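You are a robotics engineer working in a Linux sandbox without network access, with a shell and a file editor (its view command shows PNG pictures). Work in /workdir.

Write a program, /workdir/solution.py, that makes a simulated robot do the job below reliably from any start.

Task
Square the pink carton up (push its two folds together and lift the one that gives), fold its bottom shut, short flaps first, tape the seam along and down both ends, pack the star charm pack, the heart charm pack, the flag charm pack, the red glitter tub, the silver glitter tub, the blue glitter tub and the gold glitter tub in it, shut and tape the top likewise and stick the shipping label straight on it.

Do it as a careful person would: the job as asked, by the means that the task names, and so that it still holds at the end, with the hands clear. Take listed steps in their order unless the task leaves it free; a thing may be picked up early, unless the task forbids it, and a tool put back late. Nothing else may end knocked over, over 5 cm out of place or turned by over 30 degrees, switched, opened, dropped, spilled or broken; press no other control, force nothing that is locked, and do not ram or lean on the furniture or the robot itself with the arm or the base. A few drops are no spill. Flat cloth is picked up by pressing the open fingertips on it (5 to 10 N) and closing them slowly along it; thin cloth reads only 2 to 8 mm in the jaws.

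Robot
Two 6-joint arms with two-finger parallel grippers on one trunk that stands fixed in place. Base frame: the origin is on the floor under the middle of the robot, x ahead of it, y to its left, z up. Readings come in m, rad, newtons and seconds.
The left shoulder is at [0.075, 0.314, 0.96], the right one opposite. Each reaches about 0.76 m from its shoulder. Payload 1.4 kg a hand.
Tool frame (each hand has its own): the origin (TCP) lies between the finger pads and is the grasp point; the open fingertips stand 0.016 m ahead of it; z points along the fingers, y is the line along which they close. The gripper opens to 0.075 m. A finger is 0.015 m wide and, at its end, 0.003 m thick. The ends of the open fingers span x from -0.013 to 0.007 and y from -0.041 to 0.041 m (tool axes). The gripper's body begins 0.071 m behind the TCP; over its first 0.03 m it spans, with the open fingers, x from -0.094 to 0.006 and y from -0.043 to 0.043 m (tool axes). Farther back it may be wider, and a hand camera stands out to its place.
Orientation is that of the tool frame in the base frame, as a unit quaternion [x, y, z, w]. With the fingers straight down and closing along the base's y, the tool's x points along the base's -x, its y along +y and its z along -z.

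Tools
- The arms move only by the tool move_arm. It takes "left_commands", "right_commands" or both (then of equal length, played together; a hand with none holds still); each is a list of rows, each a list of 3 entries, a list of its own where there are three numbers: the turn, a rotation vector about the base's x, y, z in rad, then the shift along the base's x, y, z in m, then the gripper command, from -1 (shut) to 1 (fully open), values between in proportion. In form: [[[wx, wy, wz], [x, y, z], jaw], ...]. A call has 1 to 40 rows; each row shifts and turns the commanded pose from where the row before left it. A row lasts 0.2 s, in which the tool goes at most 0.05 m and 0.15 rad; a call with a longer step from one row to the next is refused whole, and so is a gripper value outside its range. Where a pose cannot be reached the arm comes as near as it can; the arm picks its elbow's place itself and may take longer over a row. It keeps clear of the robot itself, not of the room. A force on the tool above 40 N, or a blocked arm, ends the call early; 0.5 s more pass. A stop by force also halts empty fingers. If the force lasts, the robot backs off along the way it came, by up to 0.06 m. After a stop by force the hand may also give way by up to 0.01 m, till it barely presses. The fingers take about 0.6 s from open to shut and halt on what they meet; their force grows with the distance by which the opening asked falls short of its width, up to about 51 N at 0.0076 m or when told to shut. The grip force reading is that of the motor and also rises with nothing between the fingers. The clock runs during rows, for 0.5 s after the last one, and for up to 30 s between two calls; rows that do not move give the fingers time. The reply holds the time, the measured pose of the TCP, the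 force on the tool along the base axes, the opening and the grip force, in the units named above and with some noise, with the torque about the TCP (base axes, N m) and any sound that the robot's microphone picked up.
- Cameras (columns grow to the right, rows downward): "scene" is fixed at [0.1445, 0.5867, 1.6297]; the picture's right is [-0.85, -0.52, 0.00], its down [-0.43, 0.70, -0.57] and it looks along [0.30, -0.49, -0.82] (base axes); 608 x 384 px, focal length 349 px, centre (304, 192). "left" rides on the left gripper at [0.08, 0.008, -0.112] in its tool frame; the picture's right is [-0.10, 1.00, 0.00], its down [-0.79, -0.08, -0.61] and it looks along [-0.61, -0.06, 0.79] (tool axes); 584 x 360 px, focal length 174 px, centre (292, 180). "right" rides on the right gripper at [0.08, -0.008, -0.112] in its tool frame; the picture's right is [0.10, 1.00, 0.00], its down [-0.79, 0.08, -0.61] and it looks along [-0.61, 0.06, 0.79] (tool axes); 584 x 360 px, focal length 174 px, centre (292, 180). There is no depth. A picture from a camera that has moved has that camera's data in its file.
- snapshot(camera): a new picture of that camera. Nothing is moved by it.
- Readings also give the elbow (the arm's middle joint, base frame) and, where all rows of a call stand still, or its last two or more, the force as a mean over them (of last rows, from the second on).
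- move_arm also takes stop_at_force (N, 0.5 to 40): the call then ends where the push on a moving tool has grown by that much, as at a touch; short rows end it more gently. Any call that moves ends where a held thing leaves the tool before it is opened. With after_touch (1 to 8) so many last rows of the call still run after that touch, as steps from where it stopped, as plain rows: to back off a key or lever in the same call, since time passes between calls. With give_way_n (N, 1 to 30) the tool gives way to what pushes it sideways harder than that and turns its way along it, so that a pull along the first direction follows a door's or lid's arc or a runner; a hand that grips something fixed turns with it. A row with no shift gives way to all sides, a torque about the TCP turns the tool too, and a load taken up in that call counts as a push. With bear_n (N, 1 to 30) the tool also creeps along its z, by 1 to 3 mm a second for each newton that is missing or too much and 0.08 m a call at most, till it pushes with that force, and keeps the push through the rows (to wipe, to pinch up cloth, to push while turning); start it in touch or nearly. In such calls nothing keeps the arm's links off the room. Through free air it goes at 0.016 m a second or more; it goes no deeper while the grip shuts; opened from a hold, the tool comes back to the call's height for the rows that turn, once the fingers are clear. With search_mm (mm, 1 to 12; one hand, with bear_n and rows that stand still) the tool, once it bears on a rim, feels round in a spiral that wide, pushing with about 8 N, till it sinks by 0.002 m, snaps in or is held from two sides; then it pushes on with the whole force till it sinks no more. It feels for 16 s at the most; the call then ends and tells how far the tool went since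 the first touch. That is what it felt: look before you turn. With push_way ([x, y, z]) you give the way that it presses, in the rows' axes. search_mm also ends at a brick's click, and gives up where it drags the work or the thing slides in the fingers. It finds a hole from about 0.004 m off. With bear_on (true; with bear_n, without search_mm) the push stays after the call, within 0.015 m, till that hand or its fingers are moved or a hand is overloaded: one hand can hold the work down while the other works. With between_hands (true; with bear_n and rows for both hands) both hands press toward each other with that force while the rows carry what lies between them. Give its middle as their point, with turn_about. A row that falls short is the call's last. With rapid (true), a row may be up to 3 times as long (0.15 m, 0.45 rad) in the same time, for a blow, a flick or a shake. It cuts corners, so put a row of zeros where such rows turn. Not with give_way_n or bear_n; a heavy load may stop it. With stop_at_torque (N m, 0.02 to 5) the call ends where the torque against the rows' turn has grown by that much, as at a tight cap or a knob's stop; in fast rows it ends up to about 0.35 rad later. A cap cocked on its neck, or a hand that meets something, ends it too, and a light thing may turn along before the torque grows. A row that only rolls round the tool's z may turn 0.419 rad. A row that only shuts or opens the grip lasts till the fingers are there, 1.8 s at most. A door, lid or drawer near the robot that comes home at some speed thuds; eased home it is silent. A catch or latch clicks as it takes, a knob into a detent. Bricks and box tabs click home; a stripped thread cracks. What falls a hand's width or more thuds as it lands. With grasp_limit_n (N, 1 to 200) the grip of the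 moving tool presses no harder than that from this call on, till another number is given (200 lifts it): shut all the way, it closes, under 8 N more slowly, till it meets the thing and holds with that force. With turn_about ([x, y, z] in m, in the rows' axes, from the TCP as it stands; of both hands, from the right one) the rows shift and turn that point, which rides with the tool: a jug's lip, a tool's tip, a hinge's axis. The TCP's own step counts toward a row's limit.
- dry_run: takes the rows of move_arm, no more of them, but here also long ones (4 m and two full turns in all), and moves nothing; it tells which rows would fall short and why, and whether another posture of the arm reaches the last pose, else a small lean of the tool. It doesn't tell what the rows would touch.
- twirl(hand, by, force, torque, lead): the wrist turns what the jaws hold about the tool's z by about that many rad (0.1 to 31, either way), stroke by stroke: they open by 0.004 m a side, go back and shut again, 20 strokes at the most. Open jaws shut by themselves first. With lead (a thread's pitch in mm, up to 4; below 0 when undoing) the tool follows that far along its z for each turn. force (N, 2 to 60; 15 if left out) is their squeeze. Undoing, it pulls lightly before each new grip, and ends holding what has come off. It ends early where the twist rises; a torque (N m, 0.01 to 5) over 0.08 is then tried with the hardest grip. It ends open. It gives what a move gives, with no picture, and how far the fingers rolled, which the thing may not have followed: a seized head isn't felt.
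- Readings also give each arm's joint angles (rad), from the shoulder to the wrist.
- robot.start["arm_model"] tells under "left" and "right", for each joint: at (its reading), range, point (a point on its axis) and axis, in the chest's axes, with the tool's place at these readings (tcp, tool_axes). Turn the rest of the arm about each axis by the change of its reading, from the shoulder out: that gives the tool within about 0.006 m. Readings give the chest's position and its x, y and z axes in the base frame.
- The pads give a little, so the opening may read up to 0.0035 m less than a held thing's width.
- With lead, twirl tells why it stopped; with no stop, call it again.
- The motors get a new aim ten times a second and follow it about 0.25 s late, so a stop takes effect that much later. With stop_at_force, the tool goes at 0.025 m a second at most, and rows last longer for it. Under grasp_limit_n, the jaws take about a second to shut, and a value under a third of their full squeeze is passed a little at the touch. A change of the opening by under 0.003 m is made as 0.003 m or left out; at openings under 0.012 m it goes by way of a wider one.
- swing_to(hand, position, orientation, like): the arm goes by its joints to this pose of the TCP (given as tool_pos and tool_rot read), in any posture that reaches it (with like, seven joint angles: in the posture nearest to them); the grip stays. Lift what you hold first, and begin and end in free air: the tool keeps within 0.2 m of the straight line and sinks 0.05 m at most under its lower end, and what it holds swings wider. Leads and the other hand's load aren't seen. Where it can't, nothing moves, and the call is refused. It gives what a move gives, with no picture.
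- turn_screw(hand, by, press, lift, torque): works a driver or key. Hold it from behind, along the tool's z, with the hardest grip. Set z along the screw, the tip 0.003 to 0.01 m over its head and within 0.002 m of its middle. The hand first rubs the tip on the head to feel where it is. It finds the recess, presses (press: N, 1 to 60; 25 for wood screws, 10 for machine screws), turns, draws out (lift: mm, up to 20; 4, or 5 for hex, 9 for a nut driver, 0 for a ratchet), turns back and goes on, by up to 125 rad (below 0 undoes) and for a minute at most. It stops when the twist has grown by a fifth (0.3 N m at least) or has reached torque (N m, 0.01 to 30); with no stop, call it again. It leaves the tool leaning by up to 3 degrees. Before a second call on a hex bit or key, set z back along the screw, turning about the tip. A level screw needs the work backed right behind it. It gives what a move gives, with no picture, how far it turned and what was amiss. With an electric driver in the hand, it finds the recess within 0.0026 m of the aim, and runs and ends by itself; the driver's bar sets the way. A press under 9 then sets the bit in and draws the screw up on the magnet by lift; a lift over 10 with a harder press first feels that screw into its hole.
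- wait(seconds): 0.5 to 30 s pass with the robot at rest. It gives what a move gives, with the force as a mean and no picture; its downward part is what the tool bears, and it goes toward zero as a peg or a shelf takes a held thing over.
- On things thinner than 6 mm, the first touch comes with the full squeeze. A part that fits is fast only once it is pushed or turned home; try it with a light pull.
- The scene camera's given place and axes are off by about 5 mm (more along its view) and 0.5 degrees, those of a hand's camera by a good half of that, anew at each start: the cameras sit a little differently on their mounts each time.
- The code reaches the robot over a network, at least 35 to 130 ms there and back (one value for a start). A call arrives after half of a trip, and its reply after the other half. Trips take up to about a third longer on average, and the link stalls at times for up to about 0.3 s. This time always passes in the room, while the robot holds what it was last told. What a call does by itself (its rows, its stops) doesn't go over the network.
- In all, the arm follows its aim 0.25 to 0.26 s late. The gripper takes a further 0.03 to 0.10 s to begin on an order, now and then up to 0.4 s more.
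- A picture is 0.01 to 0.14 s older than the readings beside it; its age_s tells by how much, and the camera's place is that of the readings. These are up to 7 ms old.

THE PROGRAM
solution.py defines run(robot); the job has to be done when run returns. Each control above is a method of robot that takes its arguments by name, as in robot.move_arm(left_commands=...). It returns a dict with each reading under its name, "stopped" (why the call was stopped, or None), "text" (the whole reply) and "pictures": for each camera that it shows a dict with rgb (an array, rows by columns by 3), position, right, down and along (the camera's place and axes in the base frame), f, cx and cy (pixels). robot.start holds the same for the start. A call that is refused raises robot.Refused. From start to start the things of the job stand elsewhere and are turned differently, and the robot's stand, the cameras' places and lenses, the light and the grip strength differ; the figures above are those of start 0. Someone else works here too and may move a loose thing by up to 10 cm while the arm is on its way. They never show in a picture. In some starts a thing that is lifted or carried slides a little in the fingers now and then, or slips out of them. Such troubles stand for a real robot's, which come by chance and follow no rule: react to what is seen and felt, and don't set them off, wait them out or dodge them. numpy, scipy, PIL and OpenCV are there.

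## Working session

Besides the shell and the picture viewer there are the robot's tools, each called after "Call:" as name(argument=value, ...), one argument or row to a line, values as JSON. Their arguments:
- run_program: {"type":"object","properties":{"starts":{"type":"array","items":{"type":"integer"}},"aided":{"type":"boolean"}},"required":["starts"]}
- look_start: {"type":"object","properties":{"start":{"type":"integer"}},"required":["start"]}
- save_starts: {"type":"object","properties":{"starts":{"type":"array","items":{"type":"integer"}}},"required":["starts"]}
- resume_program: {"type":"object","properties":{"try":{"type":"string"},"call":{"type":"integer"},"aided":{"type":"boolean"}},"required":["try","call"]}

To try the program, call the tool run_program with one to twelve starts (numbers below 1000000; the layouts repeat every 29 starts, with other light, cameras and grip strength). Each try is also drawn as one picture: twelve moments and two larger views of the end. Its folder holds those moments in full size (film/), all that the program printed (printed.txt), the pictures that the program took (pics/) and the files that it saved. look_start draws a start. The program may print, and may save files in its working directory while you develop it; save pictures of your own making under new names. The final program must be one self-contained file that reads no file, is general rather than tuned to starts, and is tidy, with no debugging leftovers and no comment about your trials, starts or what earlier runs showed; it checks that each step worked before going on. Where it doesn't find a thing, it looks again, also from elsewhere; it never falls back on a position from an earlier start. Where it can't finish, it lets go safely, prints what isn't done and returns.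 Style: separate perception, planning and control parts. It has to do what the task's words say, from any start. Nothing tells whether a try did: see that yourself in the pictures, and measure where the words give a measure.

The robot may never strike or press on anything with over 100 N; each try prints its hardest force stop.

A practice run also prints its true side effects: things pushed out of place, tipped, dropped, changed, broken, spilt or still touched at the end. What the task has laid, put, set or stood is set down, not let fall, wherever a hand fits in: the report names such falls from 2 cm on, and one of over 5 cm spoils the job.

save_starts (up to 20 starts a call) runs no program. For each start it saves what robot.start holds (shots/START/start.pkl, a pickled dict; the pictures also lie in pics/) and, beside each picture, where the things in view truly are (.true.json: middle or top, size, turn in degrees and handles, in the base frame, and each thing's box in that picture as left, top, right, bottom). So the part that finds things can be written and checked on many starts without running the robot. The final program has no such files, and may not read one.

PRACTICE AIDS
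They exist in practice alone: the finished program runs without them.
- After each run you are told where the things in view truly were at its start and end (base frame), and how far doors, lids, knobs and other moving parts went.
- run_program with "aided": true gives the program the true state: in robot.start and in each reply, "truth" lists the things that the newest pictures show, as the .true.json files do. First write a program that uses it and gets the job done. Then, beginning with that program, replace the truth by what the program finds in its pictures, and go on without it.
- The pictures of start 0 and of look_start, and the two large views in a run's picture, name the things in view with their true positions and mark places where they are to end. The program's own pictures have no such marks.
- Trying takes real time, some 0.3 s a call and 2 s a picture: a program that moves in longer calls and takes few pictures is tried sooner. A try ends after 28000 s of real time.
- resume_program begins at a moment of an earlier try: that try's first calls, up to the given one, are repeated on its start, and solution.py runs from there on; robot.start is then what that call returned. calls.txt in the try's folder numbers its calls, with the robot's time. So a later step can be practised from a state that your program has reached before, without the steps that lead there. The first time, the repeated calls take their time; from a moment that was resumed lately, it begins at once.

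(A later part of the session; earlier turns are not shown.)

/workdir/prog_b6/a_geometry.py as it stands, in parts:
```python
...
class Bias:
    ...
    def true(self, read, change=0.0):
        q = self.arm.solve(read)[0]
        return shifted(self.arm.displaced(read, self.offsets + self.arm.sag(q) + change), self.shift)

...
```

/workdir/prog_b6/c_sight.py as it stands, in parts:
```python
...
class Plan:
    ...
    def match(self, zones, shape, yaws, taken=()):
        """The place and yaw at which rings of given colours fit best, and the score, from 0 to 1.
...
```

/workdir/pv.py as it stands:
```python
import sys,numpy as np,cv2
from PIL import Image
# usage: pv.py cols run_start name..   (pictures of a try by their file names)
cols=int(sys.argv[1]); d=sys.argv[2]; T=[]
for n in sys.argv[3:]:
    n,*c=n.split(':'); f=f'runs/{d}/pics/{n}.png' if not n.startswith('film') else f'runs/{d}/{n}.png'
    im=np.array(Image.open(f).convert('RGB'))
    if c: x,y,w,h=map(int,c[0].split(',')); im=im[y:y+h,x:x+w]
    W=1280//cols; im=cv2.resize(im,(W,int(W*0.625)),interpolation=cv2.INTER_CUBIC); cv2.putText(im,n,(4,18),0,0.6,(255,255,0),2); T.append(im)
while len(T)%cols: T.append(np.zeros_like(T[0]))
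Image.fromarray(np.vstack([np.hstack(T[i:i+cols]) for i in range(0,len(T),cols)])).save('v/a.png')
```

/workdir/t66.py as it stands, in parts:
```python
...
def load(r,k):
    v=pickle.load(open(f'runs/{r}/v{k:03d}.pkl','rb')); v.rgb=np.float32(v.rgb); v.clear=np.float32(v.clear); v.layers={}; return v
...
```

View /workdir/v/a.png

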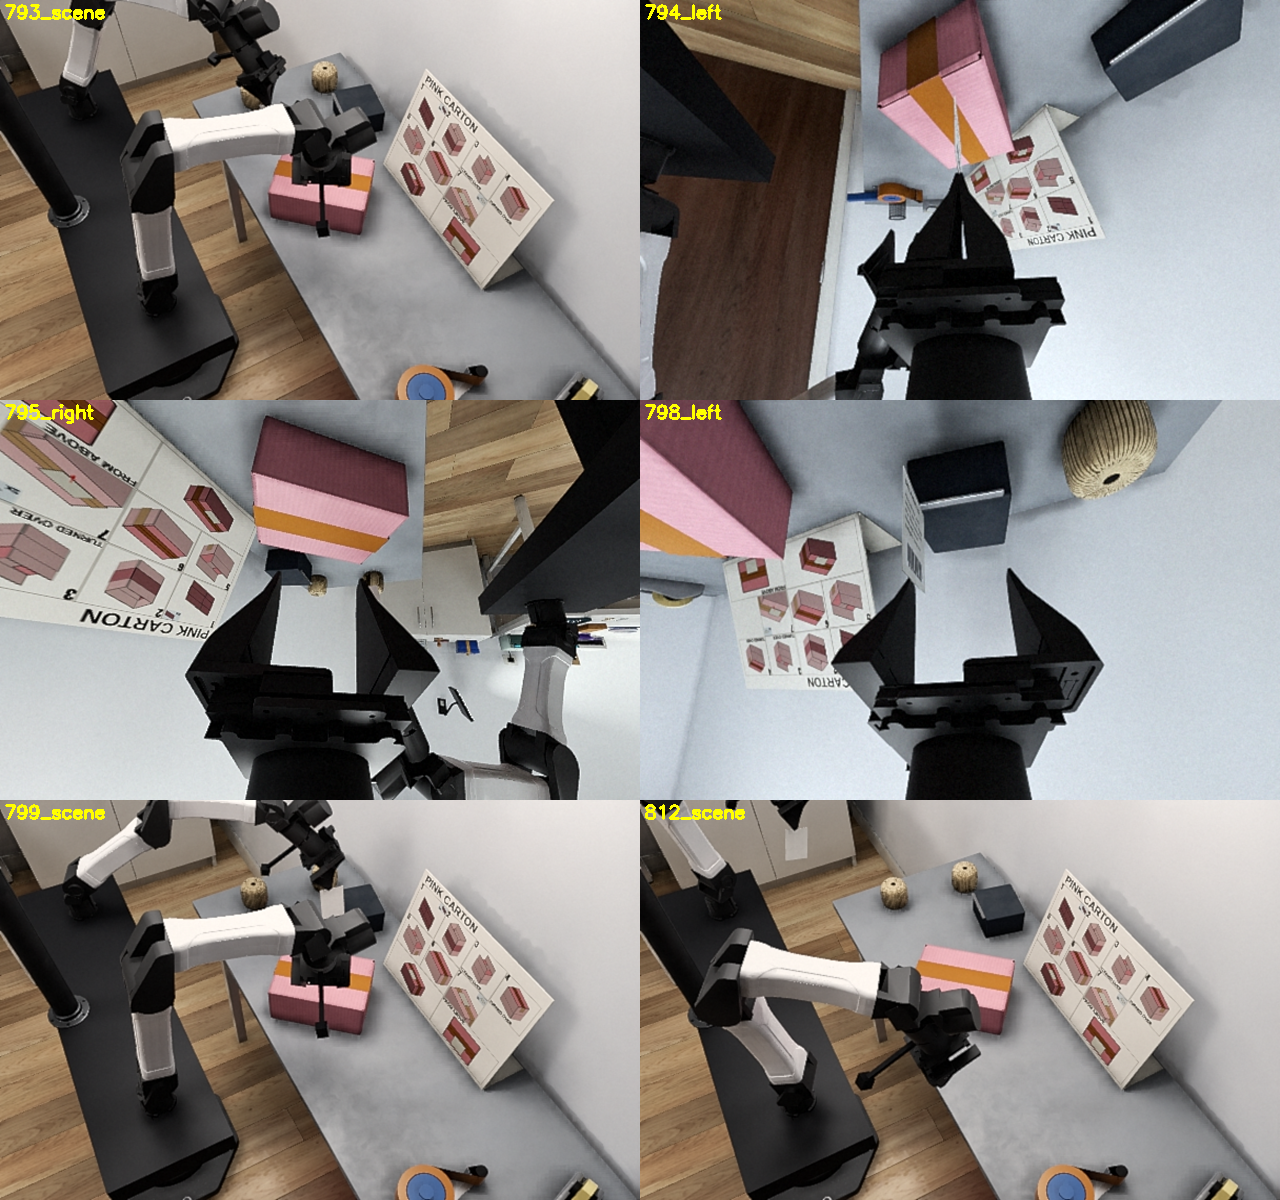

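```bash
cd /workdir; python3 - <<'EOF'
import json,glob,pickle
for n in (3,19,20,8,0):
    T={}
    for f in glob.glob(f'shots/{n}/pics/*.true.json'):
        d=json.load(open(f)); d=d['things'] if isinstance(d,dict) and 'things' in d else d
        for t in d: T[t['name']]=t
    print(n,{k:(v.get('centre'),v.get('yaw')) for k,v in T.items() if 'gun' in k or 'label' in k or 'pot' in k})
EOF
python3 pv.py 2 065_start61 263_right 054_right; cat runs/065_start61/pics/263_right.json; grep -n "class Arm" -A75 prog/a_geometry.py
```

```text
3 {'shipping label': ([0.554, 0.112, 0.815], -88.0)}
19 {'shipping label': ([0.685, 0.062, 0.815], -101.0)}
20 {'shipping label': ([0.689, -0.021, 0.815], -96.0)}
8 {'shipping label': ([0.744, 0.068, 0.815], -92.0)}
0 {'shipping label': ([0.621, 0.141, 0.815], -70.0)}
{"position": [0.3521, -0.5781, 0.9276], "right": [-0.1403, 0.9895, 0.0365], "down": [0.6651, 0.0668, 0.7437], "along": [0.7335, 0.1286, -0.6674], "f": 173.7, "cx": 292.0, "cy": 180.0, "age_s": 0.09}127:class Arm:
128-    """Closed-form kinematics of one arm; joint values as the robot reads them, without the fixed third."""
129-
130-    LOW = vec(-2.583, -1.536, 0.035, -1.536, 0.035, -2.059)
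131-    HIGH = vec(3.019, 2.059, 3.054, 1.536, 3.107, 2.059)
132-    UPPER, FORE, FORE_TILT = 0.264, np.hypot(0.245, 0.06), np.arctan2(0.06, 0.245)
133-    WRIST, TCP = 0.074, vec(0.044, 0.0, 0.1663)
134-    STIFFNESS = vec(320, 320, 320, 16, 14, 10.5)
135-    FLEX = vec(0, 0, 0, 0.009, 0.011, 0.018)
136-    EFFORT = vec(7, 7, 7, 2.2, 1.8, 0.8)
137-    AHEAD = np.array([[0.0, 0, 1], [0, 1, 0], [-1, 0, 0]])
138-
139-    def __init__(self, hand):
140-        self.sign = -SIDE[hand]
141-        self.base = vec(0.06, 0.3 * SIDE[hand], 0.96)
142-
143-    def links(self, q):
144-        """Shoulder, elbow, wrist pitch and wrist centre points, and the tool's pose."""
145-        R = matrix(Z * self.sign * q[0])
146-        shoulder = self.base + R @ (0.02 * X)
147-        R = R @ matrix(Y * q[1])
148-        elbow = shoulder + R @ (self.UPPER * Z)
149-        R = R @ matrix(Y * (q[2] - np.pi / 2))
150-        pitch = elbow + R @ vec(0.245, 0, 0.06)
151-        R = R @ matrix(Y * q[3])
152-        centre = pitch + R @ (self.WRIST * X)
153-        R = R @ matrix(Z * self.sign * (np.pi / 2 - q[4])) @ matrix(X * self.sign * q[5]) @ self.AHEAD
154-        return shoulder, elbow, pitch, centre, frame(centre + R @ self.TCP, R)
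155-
156-    def pose(self, q):
157-        return self.links(q)[-1]
158-
159-    def outreach(self, q):
160-        """How far the wrist is in front of the first joint's axis, over which that joint would have to spin round."""
161-        return (self.links(q)[3] - self.base) @ vec(np.cos(q[0]), np.sin(self.sign * q[0]), 0)
162-
163-    def jacobian(self, q):
164-        shoulder, elbow, pitch, centre, T = self.links(q)
165-        level = vec(-np.sin(self.sign * q[0]), np.cos(q[0]), 0)
166-        wrist = np.cross(level, unit(centre - pitch))
167-        pivots = np.array([self.base, shoulder, elbow, pitch, centre, centre])
168-        turns = np.array([self.sign * Z, level, level, level, self.sign * wrist, self.sign * T[:3, 2]])
169-        return np.hstack([np.cross(turns, T[:3, 3] - pivots), turns]).T
170-
171-    def torques(self, q, point, force):
172-        """The joint torques of a force at a point of the tool."""
173-        return self.jacobian(q).T @ np.r_[force, np.cross(self.pose(q)[:3, :3] @ point, force)]
174-
175-    def sag(self, q):
176-        """How far the wrist bends under the hand's own weight, unseen by the motors."""
177-        return self.FLEX * self.torques(q, vec(-0.03, 0, -0.09), -9.5 * Z)
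178-
179-    def solve(self, T):
180-        """Joint values for a pose and the least room (rad) they have to their ends; negative if out of reach."""
181-        R = T[:3, :3]
182-        w = T[:3, 3] - R @ self.TCP - self.base
183-        heading = np.arctan2(w[1], w[0])
184-        M = matrix(-heading * Z) @ R @ self.AHEAD.T
185-        pitch = np.arctan2(-M[2, 0], M[0, 0])
186-        yaw = np.arcsin(min(1.0, max(-1.0, M[1, 0])))
187-        roll = np.arctan2(-M[1, 2], M[1, 1])
188-        if pitch < -np.pi / 2:
189-            pitch += 2 * np.pi
190-        r = np.hypot(w[0], w[1]) - 0.02 - self.WRIST * np.cos(pitch)
191-        h = w[2] + self.WRIST * np.sin(pitch)
192-        cosine = (r * r + h * h - self.UPPER ** 2 - self.FORE ** 2) / (2 * self.UPPER * self.FORE)
193-        bend = np.arccos(min(1.0, max(-1.0, cosine)))
194-        q2 = np.arctan2(r, h) - np.arctan2(self.FORE * np.sin(bend), self.UPPER + self.FORE * np.cos(bend))
195-        q3 = bend + self.FORE_TILT
196-        q = vec(self.sign * heading, q2, q3, pitch - q2 - q3 + np.pi / 2, np.pi / 2 - self.sign * yaw, self.sign * roll)
197-        room = min((q - self.LOW).min(), (self.HIGH - q).min(), bend - 0.1)
198-        return q, (room if cosine < 1 else 0.9 - cosine)
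199-
200-    def attainable(self, T):
201-        """The pose itself if it is within reach, else a near one that is: its turn gives way sooner than its place."""
202-        q, room = self.solve(T)
```

View /workdir/v/a.png

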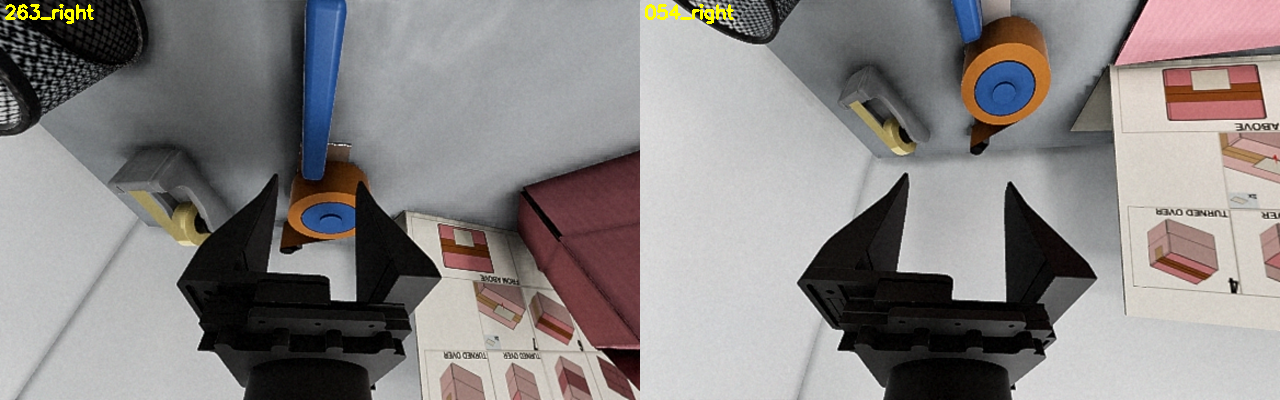

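```bash
cd /workdir; for d in runs/06[134]_start*; do l=$(grep -E "peel:(29|30|31|32) " $d/printed.txt | sed -E 's/^\[[0-9]+\] peel://; s/ \|.*//' | awk '{printf "%s %s %s %s; ", ($1==29? $2:""), $3, $4, ($1==31?$5:"")}'); [ -n "$l" ] && echo "${d#runs/} $l"; done | cut -c1-200
```

```text
061_start11 l(581,6,821) e(0,0,3) F(-4,2,3) ;  e(-1,0,0) F(-2,2,2) ;  e(0,0,-1) F(-2,1,3) w0;  e(-1,1,-6) F(0,0,-4) ; 
061_start12 l(568,74,821) e(0,0,1) F(-3,1,3) ;  e(0,-1,-1) F(1,-1,0) ;  e(0,0,0) F(-1,-1,2) w0;  e(1,0,-5) F(0,0,-2) ; 
061_start13 l(673,106,820) e(-1,2,1) F(-4,2,3) ;  e(-1,1,-2) F(-3,2,2) ;  e(0,1,1) F(-8,3,4) w0;  e(-5,3,-7) F(-2,0,-3) ; 
061_start17 l(584,91,821) e(1,2,2) F(-3,2,3) ;  e(0,1,-1) F(-2,2,2) ;  e(1,1,0) F(0,-1,2) w0;  e(1,0,-4) F(0,0,-2) ; 
061_start26 l(583,59,821) e(0,1,2) F(-3,2,2) ;  e(-1,0,-1) F(-4,2,4) ;  e(1,0,0) F(-4,1,2) w0;  e(0,1,-4) F(0,0,-3) ; 
061_start6 l(519,76,821) e(-1,3,0) F(-3,1,2) ;  e(1,0,-1) F(-2,1,1) ;  e(3,0,2) F(-4,1,4) w0;  e(1,2,-2) F(-1,0,-3) ; 
063_start0 l(556,129,827) e(0,0,3) F(-2,1,2) ;  e(0,0,-1) F(-3,1,3) ;  e(0,0,-3) F(-3,2,3) w46;  e(1,0,2) F(-5,2,2) ; 
063_start11 l(562,-7,828) e(0,-1,4) F(-4,4,3) ;  e(-1,0,0) F(-5,4,3) ;  e(0,0,0) F(-2,2,2) w46;  e(2,0,2) F(-1,0,2) ; 
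063_start14 l(624,35,828) e(0,-1,4) F(-4,3,2) ;  e(0,2,2) F(-4,2,4) ;  e(0,1,0) F(-3,2,4) w46;  e(1,0,2) F(-5,3,4) ; 
063_start15 l(624,85,830) e(1,0,3) F(-4,2,3) ;  e(-1,-2,0) F(-4,1,2) ;  e(-1,-2,-2) F(-5,3,3) w46;  e(1,-1,3) F(-2,1,3) ; 
063_start18 l(577,166,832) e(2,-1,8) F(-2,1,3) ;  e(1,-1,1) F(-2,1,2) ;  e(0,0,-1) F(0,0,2) w46;  e(-1,0,-1) F(1,0,1) ; 
063_start21 l(651,65,827) e(1,-1,3) F(-5,2,4) ;  e(2,-2,1) F(-5,3,2) ;  e(0,-1,-3) F(1,0,1) w46;  e(1,0,1) F(-1,-1,1) ; 
063_start23 l(607,14,826) e(-1,1,2) F(-4,3,3) ;  e(0,2,-1) F(-4,3,3) ;  e(0,0,-1) F(1,-2,0) w46;  e(1,1,2) F(-3,1,1) ; 
063_start24 l(651,34,830) e(1,0,6) F(-4,2,3) ;  e(-1,1,-1) F(-5,2,2) ;  e(1,0,-1) F(-5,2,2) w46;  e(1,-1,1) F(-6,2,4) ; 
063_start26 l(566,65,828) e(0,-1,4) F(-4,1,2) ;  e(0,1,1) F(-4,2,3) ;  e(0,1,-2) F(-2,1,2) w46;  e(1,1,-1) F(0,0,1) ; 
063_start3 l(488,117,829) e(1,-1,2) F(0,0,1) ;  e(-1,-2,0) F(-2,1,3) ;  e(0,0,-1) F(2,-1,1) w46;  e(1,0,3) F(-2,0,4) ; 
063_start5 l(617,160,832) e(0,-2,2) F(-5,2,2) ;  e(0,-2,1) F(-4,2,2) ;  e(0,-1,-2) F(-2,0,3) w46;  e(3,-1,4) F(-3,1,4) ; 
063_start9 l(579,148,831) e(1,0,3) F(-3,1,3) ;  e(0,2,0) F(-3,1,3) ;  e(0,1,-1) F(-4,0,2) w46;  e(2,0,3) F(-3,0,3) ; 
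064_start31 l(508,87,831) e(0,0,2) F(-3,1,3) ;  e(0,-2,1) F(-2,1,2) ;  e(0,-1,-1) F(-2,1,3) w46;  e(2,-1,3) F(-2,2,3) ; 
064_start33 l(526,36,829) e(1,0,3) F(-3,2,2) ;  e(1,0,2) F(-2,1,2) ;  e(0,-1,-3) F(-3,2,3) w46;  e(1,-2,3) F(-4,2,3) ; 
064_start34 l(615,160,832) e(0,0,2) F(-4,1,3) ;  e(1,-3,0) F(-5,1,2) ;  e(0,-2,-1) F(-1,0,4) w46;  e(3,-2,5) F(-1,1,4) ; 
064_start39 l(604,126,827) e(1,-1,3) F(-2,2,3) ;  e(-1,0,0) F(-3,1,3) ;  e(0,0,0) F(-4,1,2) w46;  e(1,-2,2) F(-2,1,1) ; 
064_start40 l(566,18,825) e(0,0,4) F(-3,2,3) ;  e(-1,-3,3) F(-4,2,3) ;  e(0,-1,-2) F(-3,1,3) w46;  e(1,-1,2) F(-3,2,4) ; 
064_start44 l(621,84,831) e(1,-1,7) F(-4,1,3) ;  e(0,-1,0) F(-2,2,3) ;  e(0,-1,-2) F(-4,2,3) w46;  e(1,-1,-1) F(-3,1,3) ; 
064_start45 l(612,90,826) e(-1,2,2) F(-3,1,2) ;  e(1,-1,1) F(-4,2,2) ;  e(1,2,-1) F(1,-1,1) w46;  e(1,2,0) F(-3,0,4) ; 
064_start47 l(577,164,829) e(2,1,5) F(-2,0,2) ;  e(0,1,-1) F(-3,3,3) ;  e(0,0,-2) F(-1,0,1) w46;  e(1,0,0) F(-2,2,0) ; 
064_start52 l(615,25,822) e(-1,-3,1) F(-4,1,1) ;  e(-1,-2,1) F(-4,3,3) ;  e(0,0,0) F(-4,2,4) w46;  e(1,-1,2) F(-1,1,2) ; 
064_start53 l(650,35,828) e(1,3,4) F(-5,2,3) ;  e(1,0,1) F(-5,3,5) ;  e(0,0,-3) F(-6,4,4) w46;  e(1,0,1) F(-5,1,3) ; 
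064_start54 l(554,-9,829) e(1,-1,3) F(-3,3,3) ;  e(-1,-1,1) F(-3,2,2) ;  e(-1,0,-2) F(-3,1,1) w46;  e(1,-1,4) F(-5,2,5) ; 
```

```bash
cd /workdir; for d in runs/06[14]_start*; do l=$(grep -E "smooth:[0-9]+ l" $d/printed.txt | sed -E 's/^\[[0-9]+\] smooth://; s/ \|.*//' | awk '{printf "%s:%s%s ", $1, $3, $4}'); [ -n "$l" ] && echo "${d#runs/} $l"; done | cut -c1-200; sed -n '/def stroking/,$p' prog/f_poses.py | head -30; python3 - <<'EOF'
import re
for s in (66,78):
    L=[l.split() for l in open(f'/workdir/runs/065_start{s}/calls.txt') if re.match(r'\d+ ',l)]
    print(s,len(L))
EOF
tail -75 runs/065_start78/calls.txt | head -50 | tr '\n' ';'
```

```text
061_start11 65:e(-3,4,0)F(-4,5,1) 66:e(3,-3,-4)F(0,-1,-2) 65:e(4,-4,1)F(-6,5,0) 66:e(-1,2,-9)F(0,0,-3) 69:e(2,0,-5)F(1,-2,-2) 65:e(-1,0,-1)F(-5,5,0) 66:e(3,-1,-2)F(2,-1,-2) 65:e(7,-3,5)F(-7,5,0) 66:e(
061_start12 65:e(-3,4,-2)F(-3,3,1) 66:e(3,-4,-4)F(-1,0,-3) 65:e(6,-6,6)F(-6,5,0) 66:e(-2,3,-8)F(2,-2,-2) 69:e(0,-3,-3)F(0,0,-3) 
061_start13 65:e(-8,7,-11)F(-7,8,-1) 66:e(-8,8,-19)F(0,0,-2) 65:e(-4,3,-8)F(-4,4,1) 66:e(-10,10,-22)F(0,-1,-3) 69:e(-3,4,-9)F(0,0,-2) 
061_start17 65:e(-4,3,-2)F(-4,3,1) 66:e(3,-3,-3)F(1,0,-4) 65:e(6,-5,7)F(-7,5,0) 66:e(-1,0,-9)F(4,-2,-2) 69:e(2,-2,-1)F(0,-1,-2) 
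061_start26 65:e(-2,1,-3)F(-8,7,-2) 66:e(2,1,-6)F(0,0,-2) 65:e(4,0,1)F(-6,6,1) 66:e(-3,4,-13)F(0,0,-3) 69:e(0,0,-3)F(0,0,-2) 
061_start6 65:e(0,1,0)F(-7,7,-2) 66:e(0,2,-6)F(1,0,-3) 65:e(3,-1,1)F(-5,4,0) 66:e(-4,4,-13)F(1,0,-3) 69:e(1,-1,-2)F(1,0,-3) 
064_start31 66:e(-1,0,0)F(-5,7,-1) 67:e(2,0,-4)F(1,-1,-2) 66:e(3,-2,1)F(-5,5,-2) 67:e(1,2,-6)F(0,-1,-3) 70:e(3,-1,-1)F(2,-2,-2) 
064_start33 66:e(-6,3,-6)F(-7,7,0) 67:e(2,-1,-7)F(1,0,-2) 66:e(4,-2,2)F(-2,1,1) 67:e(-2,2,-10)F(0,0,-2) 70:e(-2,-3,-3)F(0,0,-3) 
064_start34 66:e(-2,1,0)F(-6,6,0) 67:e(2,-3,-4)F(1,1,-2) 66:e(4,-5,5)F(-5,4,0) 67:e(-2,2,-9)F(0,0,-2) 70:e(2,-1,-4)F(0,-1,-2) 
064_start39 66:e(-1,-1,1)F(-8,7,0) 67:e(-1,-1,-8)F(1,0,-2) 66:e(3,-2,1)F(-7,7,0) 67:e(-4,4,-8)F(2,-2,-2) 70:e(1,-3,-3)F(1,0,-3) 
064_start40 66:e(-2,2,-4)F(-8,8,0) 67:e(2,-1,-3)F(3,-3,-1) 66:e(5,-3,8)F(-5,4,1) 67:e(-2,4,-10)F(0,-1,-3) 70:e(3,-1,-2)F(4,-4,-1) 
064_start44 66:e(-1,1,-2)F(-8,8,-2) 67:e(1,-1,-6)F(0,0,-3) 66:e(3,-3,4)F(-7,5,0) 67:e(-5,4,-17)F(0,0,-4) 70:e(1,1,-5)F(2,-2,-1) 
064_start45 66:e(1,-1,1)F(-8,8,-1) 67:e(-1,2,-8)F(1,0,-2) 66:e(2,-3,4)F(-5,5,0) 67:e(-2,2,-8)F(1,0,-3) 70:e(2,-4,-2)F(2,-3,-2) 
064_start47 66:e(-5,4,-4)F(-8,7,-1) 67:e(3,-3,-3)F(2,0,-3) 66:e(6,-6,9)F(-1,-1,0) 67:e(-2,2,-9)F(0,0,-3) 70:e(1,0,-3)F(0,0,-2) 
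064_start52 66:e(-2,0,-1)F(-8,7,-1) 67:e(1,3,-8)F(0,0,-2) 66:e(2,-1,-2)F(-8,6,0) 67:e(-1,2,-10)F(1,0,-2) 70:e(-1,-2,-4)F(1,-1,-3) 
064_start53 66:e(-1,0,-2)F(-7,8,0) 67:e(1,0,-6)F(1,0,-3) 66:e(2,-2,4)F(-5,5,0) 67:e(-4,4,-14)F(0,0,-3) 70:e(1,0,-3)F(2,0,-1) 
064_start54 66:e(-4,3,-7)F(-8,8,-2) 67:e(0,3,-11)F(3,-2,-2) 66:e(1,2,-6)F(-5,6,0) 67:e(-5,6,-15)F(0,-1,-2) 70:e(0,0,-5)F(1,1,-2) 
    def stroking(cls, carton, along, height=0.0):
        """The left hand's fingertips side by side on the label."""
        def pose(pitch, along, height):
            return cls.place(carton) @ fingertip((along, 0, height), pointing(0, pitch), (0.007, 0))

        return pose(least_pitch("left", lambda pitch: pose(pitch, 0.04, 0.03), 37), along, height)

    @staticmethod
    def anchoring(carton, height=0.0):
        """The right hand's shut fingertips on the other flap, where they keep the carton from being dragged along."""
        return carton.frame() @ touching(vec(0.0, -0.045, BOARD / 2 + height), Z, pointing(15, 15, 32))
66 974
78 884
810 1128.1 s snapshot;811 1130.2 s move_arm;812 1131.0 s move_arm;813 1132.3 s move_arm;814 1133.5 s move_arm;815 1134.5 s move_arm;816 1135.9 s move_arm;817 1137.3 s move_arm;818 1138.5 s move_arm;819 1140.2 s move_arm;820 1141.4 s move_arm;821 1145.5 s move_arm;822 1146.5 s move_arm;823 1147.9 s move_arm;824 1148.9 s move_arm;825 1150.1 s move_arm;826 1151.7 s move_arm;827 1156.0 s move_arm;828 1156.7 s swing_to;829 1157.5 s swing_to;830 1157.6 s snapshot;831 1157.7 s snapshot;832 1157.7 s snapshot;833 1161.6 s move_arm;834 1161.7 s snapshot;835 1161.7 s snapshot;836 1161.8 s snapshot;837 1165.2 s move_arm;838 1166.2 s move_arm;839 1167.5 s move_arm;840 1168.5 s move_arm;841 1171.9 s move_arm;842 1173.3 s move_arm;843 1176.7 s move_arm;844 1177.9 s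 move_arm;845 1181.1 s move_arm;846 1181.2 s snapshot;847 1181.3 s snapshot;848 1181.3 s snapshot;849 1186.2 s move_arm;850 1187.1 s move_arm;851 1188.1 s move_arm;852 1188.9 s move_arm;853 1190.1 s move_arm;854 1191.2 s move_arm;855 1192.5 s move_arm;856 1193.7 s move_arm;857 1194.9 s move_arm;858 1196.3 s move_arm;859 1196.3 s snapshot;
```

```bash
cd /workdir; ls; wc -l prog/*.py; cat prog/z_job.py
```

```text
__pycache__
build.py
calib.pkl
calib.py
calib2.py
calib3.py
cks.py
corr.pkl
dev.py
dry.py
dry_more.py
e1.py
e2.py
e3.py
e4.py
e5.py
e70.py
e71.py
e72.py
e73.py
e74.py
ed.py
edges.pkl
evh.py
evp.py
evt.py
fa.py
fa2.py
fa3.py
fake.py
fake2.py
fin.py
fk.py
gd.py
gh.py
gi.py
gt.py
gv.py
lay.py
mont.py
pics
poses.pkl
pp.sh
pr.sh
probe_gun.py
prog
prog_b1
prog_b2
prog_b3
prog_b4
prog_b5
prog_b6
pv.py
rect.py
rs.py
rs2.py
runs
rw.py
seg.sh
sh.py
shots
show.py
sol_b6.py
solution.py
src
start0
stray.py
stub.py
t1.py
t10.py
t11.py
t12.py
t13.py
t14.py
t15.py
t16.py
t17.py
t18.py
t19.py
t2.py
t20.py
t21.py
t22.py
t23.py
t24.py
t25.py
t26.py
t27.py
t28.py
t29.py
t2b.py
t3.py
t30.py
t31.py
t32.py
t33.py
t34.py
t35.py
t36.py
t37.py
t38.py
t39.py
t4.py
t40.py
t41.py
t42.py
t43.py
t44.py
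t45.py
t46.py
t47.py
t48.py
t5.py
t50.py
t51.py
t52.py
t5b.py
t6.py
t60.py
t61.py
t62.py
t63.py
t64.py
t65.py
t66.py
t67.py
t68.py
t7.py
t8.py
t9.py
tl.sh
top.py
tp.py
tr.sh
tv.py
tw.sh
up.py
v
v2.py
vk.py
vv.py
vw.py
worlds.pkl
worlds_old.pkl
   240 prog/a_geometry.py
   244 prog/b_things.py
   284 prog/c_sight.py
   287 prog/d_finders.py
    47 prog/e_routes.py
   738 prog/f_poses.py
   226 prog/g_rig.py
   197 prog/h_eyes.py
   340 prog/i_carry.py
   222 prog/j_folds.py
    76 prog/k_turn.py
   151 prog/l_tape.py
    69 prog/m_pack.py
    73 prog/n_label.py
   115 prog/z_job.py
  3309 total
from n_label import *

# ---------------------------------------------------------------------------------------------------------------------
# The job
# ---------------------------------------------------------------------------------------------------------------------


class Job:
    ATTEMPTS = 4

    def __init__(self, robot):
        optics = Optics(robot.start["pictures"], {hand: read_pose(robot.start, hand) for hand in HANDS})
        self.rig = Rig(robot, optics.biases)
        self.eyes = Eyes(self.rig, optics)
        self.porter, self.gunner, self.folder, self.turner, self.labeller = (
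            skill(self.rig, self.eyes) for skill in (Porter, Gunner, Folder, Turner, Labeller))
        self.taper = Taper(self.rig, self.eyes, self.gunner, self.folder, self.turner)
        self.packer = Packer(self.rig, self.eyes, self.porter)
        self.troubles = Trouble, robot.Refused, ValueError, IndexError

    def steps(self):
        return [("find the things", self.eyes.survey),
                ("lay the gun aside", self.gun_aside),
                ("make room", self.make_room),
                ("square the carton up", self.with_room(self.folder.square)),
                ("stand it bottom up", self.with_room(self.folder.stand)),
                ("fold the bottom's short flaps", self.folder.fold_short_flaps),
                ("start the bottom's first long flap", self.with_room(self.folder.start_long_flap)),
                ("fold the bottom's long flaps", self.folder.fold_long_flaps),
                ("tape the bottom", self.taper.tape),
                ("lay the carton on its side", self.with_room(self.turner.lay_down)),
                ("stand it upright", self.with_room(self.folder.stand)),
                ("open its top wide", self.packer.flare),
                *((f"pack {count} of the goods", partial(self.packer.pack, count)) for count in range(1, len(GOODS) + 1)),
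                ("fold the top's short flaps", self.folder.fold_short_flaps),
                ("start the top's first long flap", self.folder.start_long_flap),
                ("fold the top's long flaps", self.folder.fold_long_flaps),
                ("tape the top", self.taper.tape),
                ("stick the label on", self.labeller.stick),
                ("smooth the label down", self.labeller.smooth),
                ("put the gun back", self.gunner.put_back)]

    def keep_out(self):
        scene = self.eyes.scene
        if scene.carton.lean < 80:
            return scene.working_room()
        flat = squaring_place(scene)
        return scene.working_room() + Folds(flat).room() + ([flat.solid()] if apart(flat, scene.carton) else [])

    def with_room(self, step):
        """A step that moves the carton about, done once whatever has got into its way is cleared off."""
        def cleared():
            self.gunner.make_room(self.keep_out(), slack=0.015)
            self.porter.clear(self.keep_out())
            step()

        return cleared

    def gun_aside(self):
        self.gunner.make_room(self.keep_out())

    def make_room(self):
        self.porter.make_room(self.keep_out())

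    def let_go(self):
        """Draws the hands back from their work and puts down what they hold; returns the hands that are free."""
        porter, gunner = self.porter, self.gunner
        porter.back_off(porter.take_stock() + gunner.take_stock() + self.labeller.take_stock())
        if porter.burden:
            porter.set_down(*porter.burden)
        if gunner.held is not None:
            gunner.put(gunner.berth)
        return [hand for hand in HANDS if hand not in self.labeller.take_stock()]

    def recover(self):
        """After a step has gone wrong, frees the hands and sees how things stand."""
        hands = self.let_go()
        if self.eyes.scene is not None:
            self.eyes.carton_anew(hands)
            self.gunner.retrieve(self.keep_out())

    def persist(self, words, step):
        for attempt in range(1, self.ATTEMPTS + 1):
            try:
                if attempt > 1:
                    self.recover()
                return step()
            except self.troubles as trouble:
                if attempt == self.ATTEMPTS:
                    raise
                print(f"Trying again to {words}: {trouble}.")

    def withdraw(self, unfinished):
        for _ in range(self.ATTEMPTS):
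            try:
                if unfinished:
                    self.let_go()
                return self.rig.travel(REST, UNSURVEYED if self.eyes.scene is None else self.eyes.scene.solids())
            except self.troubles as trouble:
                print(f"While withdrawing: {trouble}.")

    def run(self):
        steps = self.steps()
        while steps:
            try:
                self.persist(*steps[0])
            except self.troubles as trouble:
                print(f"Giving up: {trouble}. Not done: {'; '.join(words for words, _ in steps)}.")
                break
            steps.pop(0)
        self.withdraw(unfinished=bool(steps))


def run(robot):
    Job(robot).run()
```

```bash
cd /workdir; cat prog/n_label.py
```

```text
from m_pack import *

# ---------------------------------------------------------------------------------------------------------------------
# Control: the label
# ---------------------------------------------------------------------------------------------------------------------


class Labeller(Worker):
    """Peels the label off its feeder with the left hand and sticks it on the top, along the seam.

    `sticker` is set while the label is in the fingers.
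    """

    sticker, laid = None, False

    def take_stock(self):
        """The hands that hold the label."""
        return [] if self.sticker is None else ["left"]

    def peel(self):
        rig = self.rig
        self.go({"right": vantage("right", self.scene.carton, self.scene.solids())})
        self.eyes.label()
        sticker = Sticker(self.scene)
        expect(sticker.merit > BRUSHING, "the label can't be reached")
        T = sticker.feeder @ sticker.pinch(sticker.dip)
        self.go({"left": shifted(backed(T, 0.04), -0.004 * Z)}, jaw_for(Sticker.OPENING))
        rig.track({"left": shifted(backed(T, 0.03), -0.002 * Z)}, speed=0.08)
        rig.track({"left": backed(T, 0.018)}, speed=0.08)
        rig.track({"left": T}, speed=0.04)
        rig.move({"left": T})
        rig.move({"left": SHUT}, hold=3)
        rig.move({"left": sticker.peeling()}, speed=0.04)
        expect(not self.eyes.label_on_feeder(), "the label has stayed on its feeder")
        self.sticker = sticker

    def stick(self):
        if self.laid:
            return
        if self.sticker is None:
            self.peel()
        rig, scene, sticker = self.rig, self.scene, self.sticker
        rig.hands["left"].carry([(0, 0, 0.055, 0.045)])
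        self.go({"left": sticker.laying(scene.carton)[0]})
        rig.hands["left"].carry()
        carton = self.eyes.carton(scene.carton, ["right"], lean=2)
        self.go({"right": Sticker.pinning(carton, 0.09)}, SHUT)
        for T in sticker.laying(carton):
            rig.track({"left": T}, speed=0.05)
        rig.track({"right": Sticker.pinning(carton, 0.015)}, speed=0.1)
        rig.move({"right": [Sticker.pinning(carton), -7 * Z]}, speed=0.04, hold=1)
        self.sticker, self.laid = None, True
        rig.move({"left": (shifted(T, 0.004 * Z), jaw_for(0.014))}, hold=2)
        rig.move({"left": backed(shifted(T, 0.004 * Z), 0.035)}, speed=0.03)
        rig.relax()
        rig.move({"left": shifted(backed(T, 0.05), 0.05 * Z), "right": Sticker.pinning(carton, 0.06)}, speed=0.1)

    def smooth(self):
        """Strokes the label down, first near its middle and then near its sides."""
        rig, carton = self.rig, self.scene.carton
        self.go({"left": Sticker.stroking(carton, 0.03, 0.04), "right": Sticker.anchoring(carton, 0.04)}, SHUT)
        rig.track({"right": Sticker.anchoring(carton, 0.01)}, speed=0.1)
        rig.move({"right": [Sticker.anchoring(carton), -16 * Z]}, speed=0.04)
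        rig.correct("right", gain=0.5)
        for opening in (0.014, 0.042):
            rig.track({"left": (Sticker.stroking(carton, 0.04, 0.015), jaw_for(opening))}, speed=0.12)
            rig.move({"left": [(Sticker.stroking(carton, along), -4.5 * Z) for along in (0.04, -0.046)] +
                              [Sticker.stroking(carton, -0.046, 0.025)]}, speed=0.05)
        rig.relax()
        rig.move({"left": Sticker.stroking(carton, -0.046, 0.05), "right": Sticker.anchoring(carton, 0.05)}, speed=0.1)
        carton = self.eyes.carton(carton, lean=2)
        label = self.eyes.label_on(carton)
        expect(label is not None and abs(wrap(label.yaw - carton.yaw, 180)) < 8, "the label is not seen to lie straight on the carton")
```

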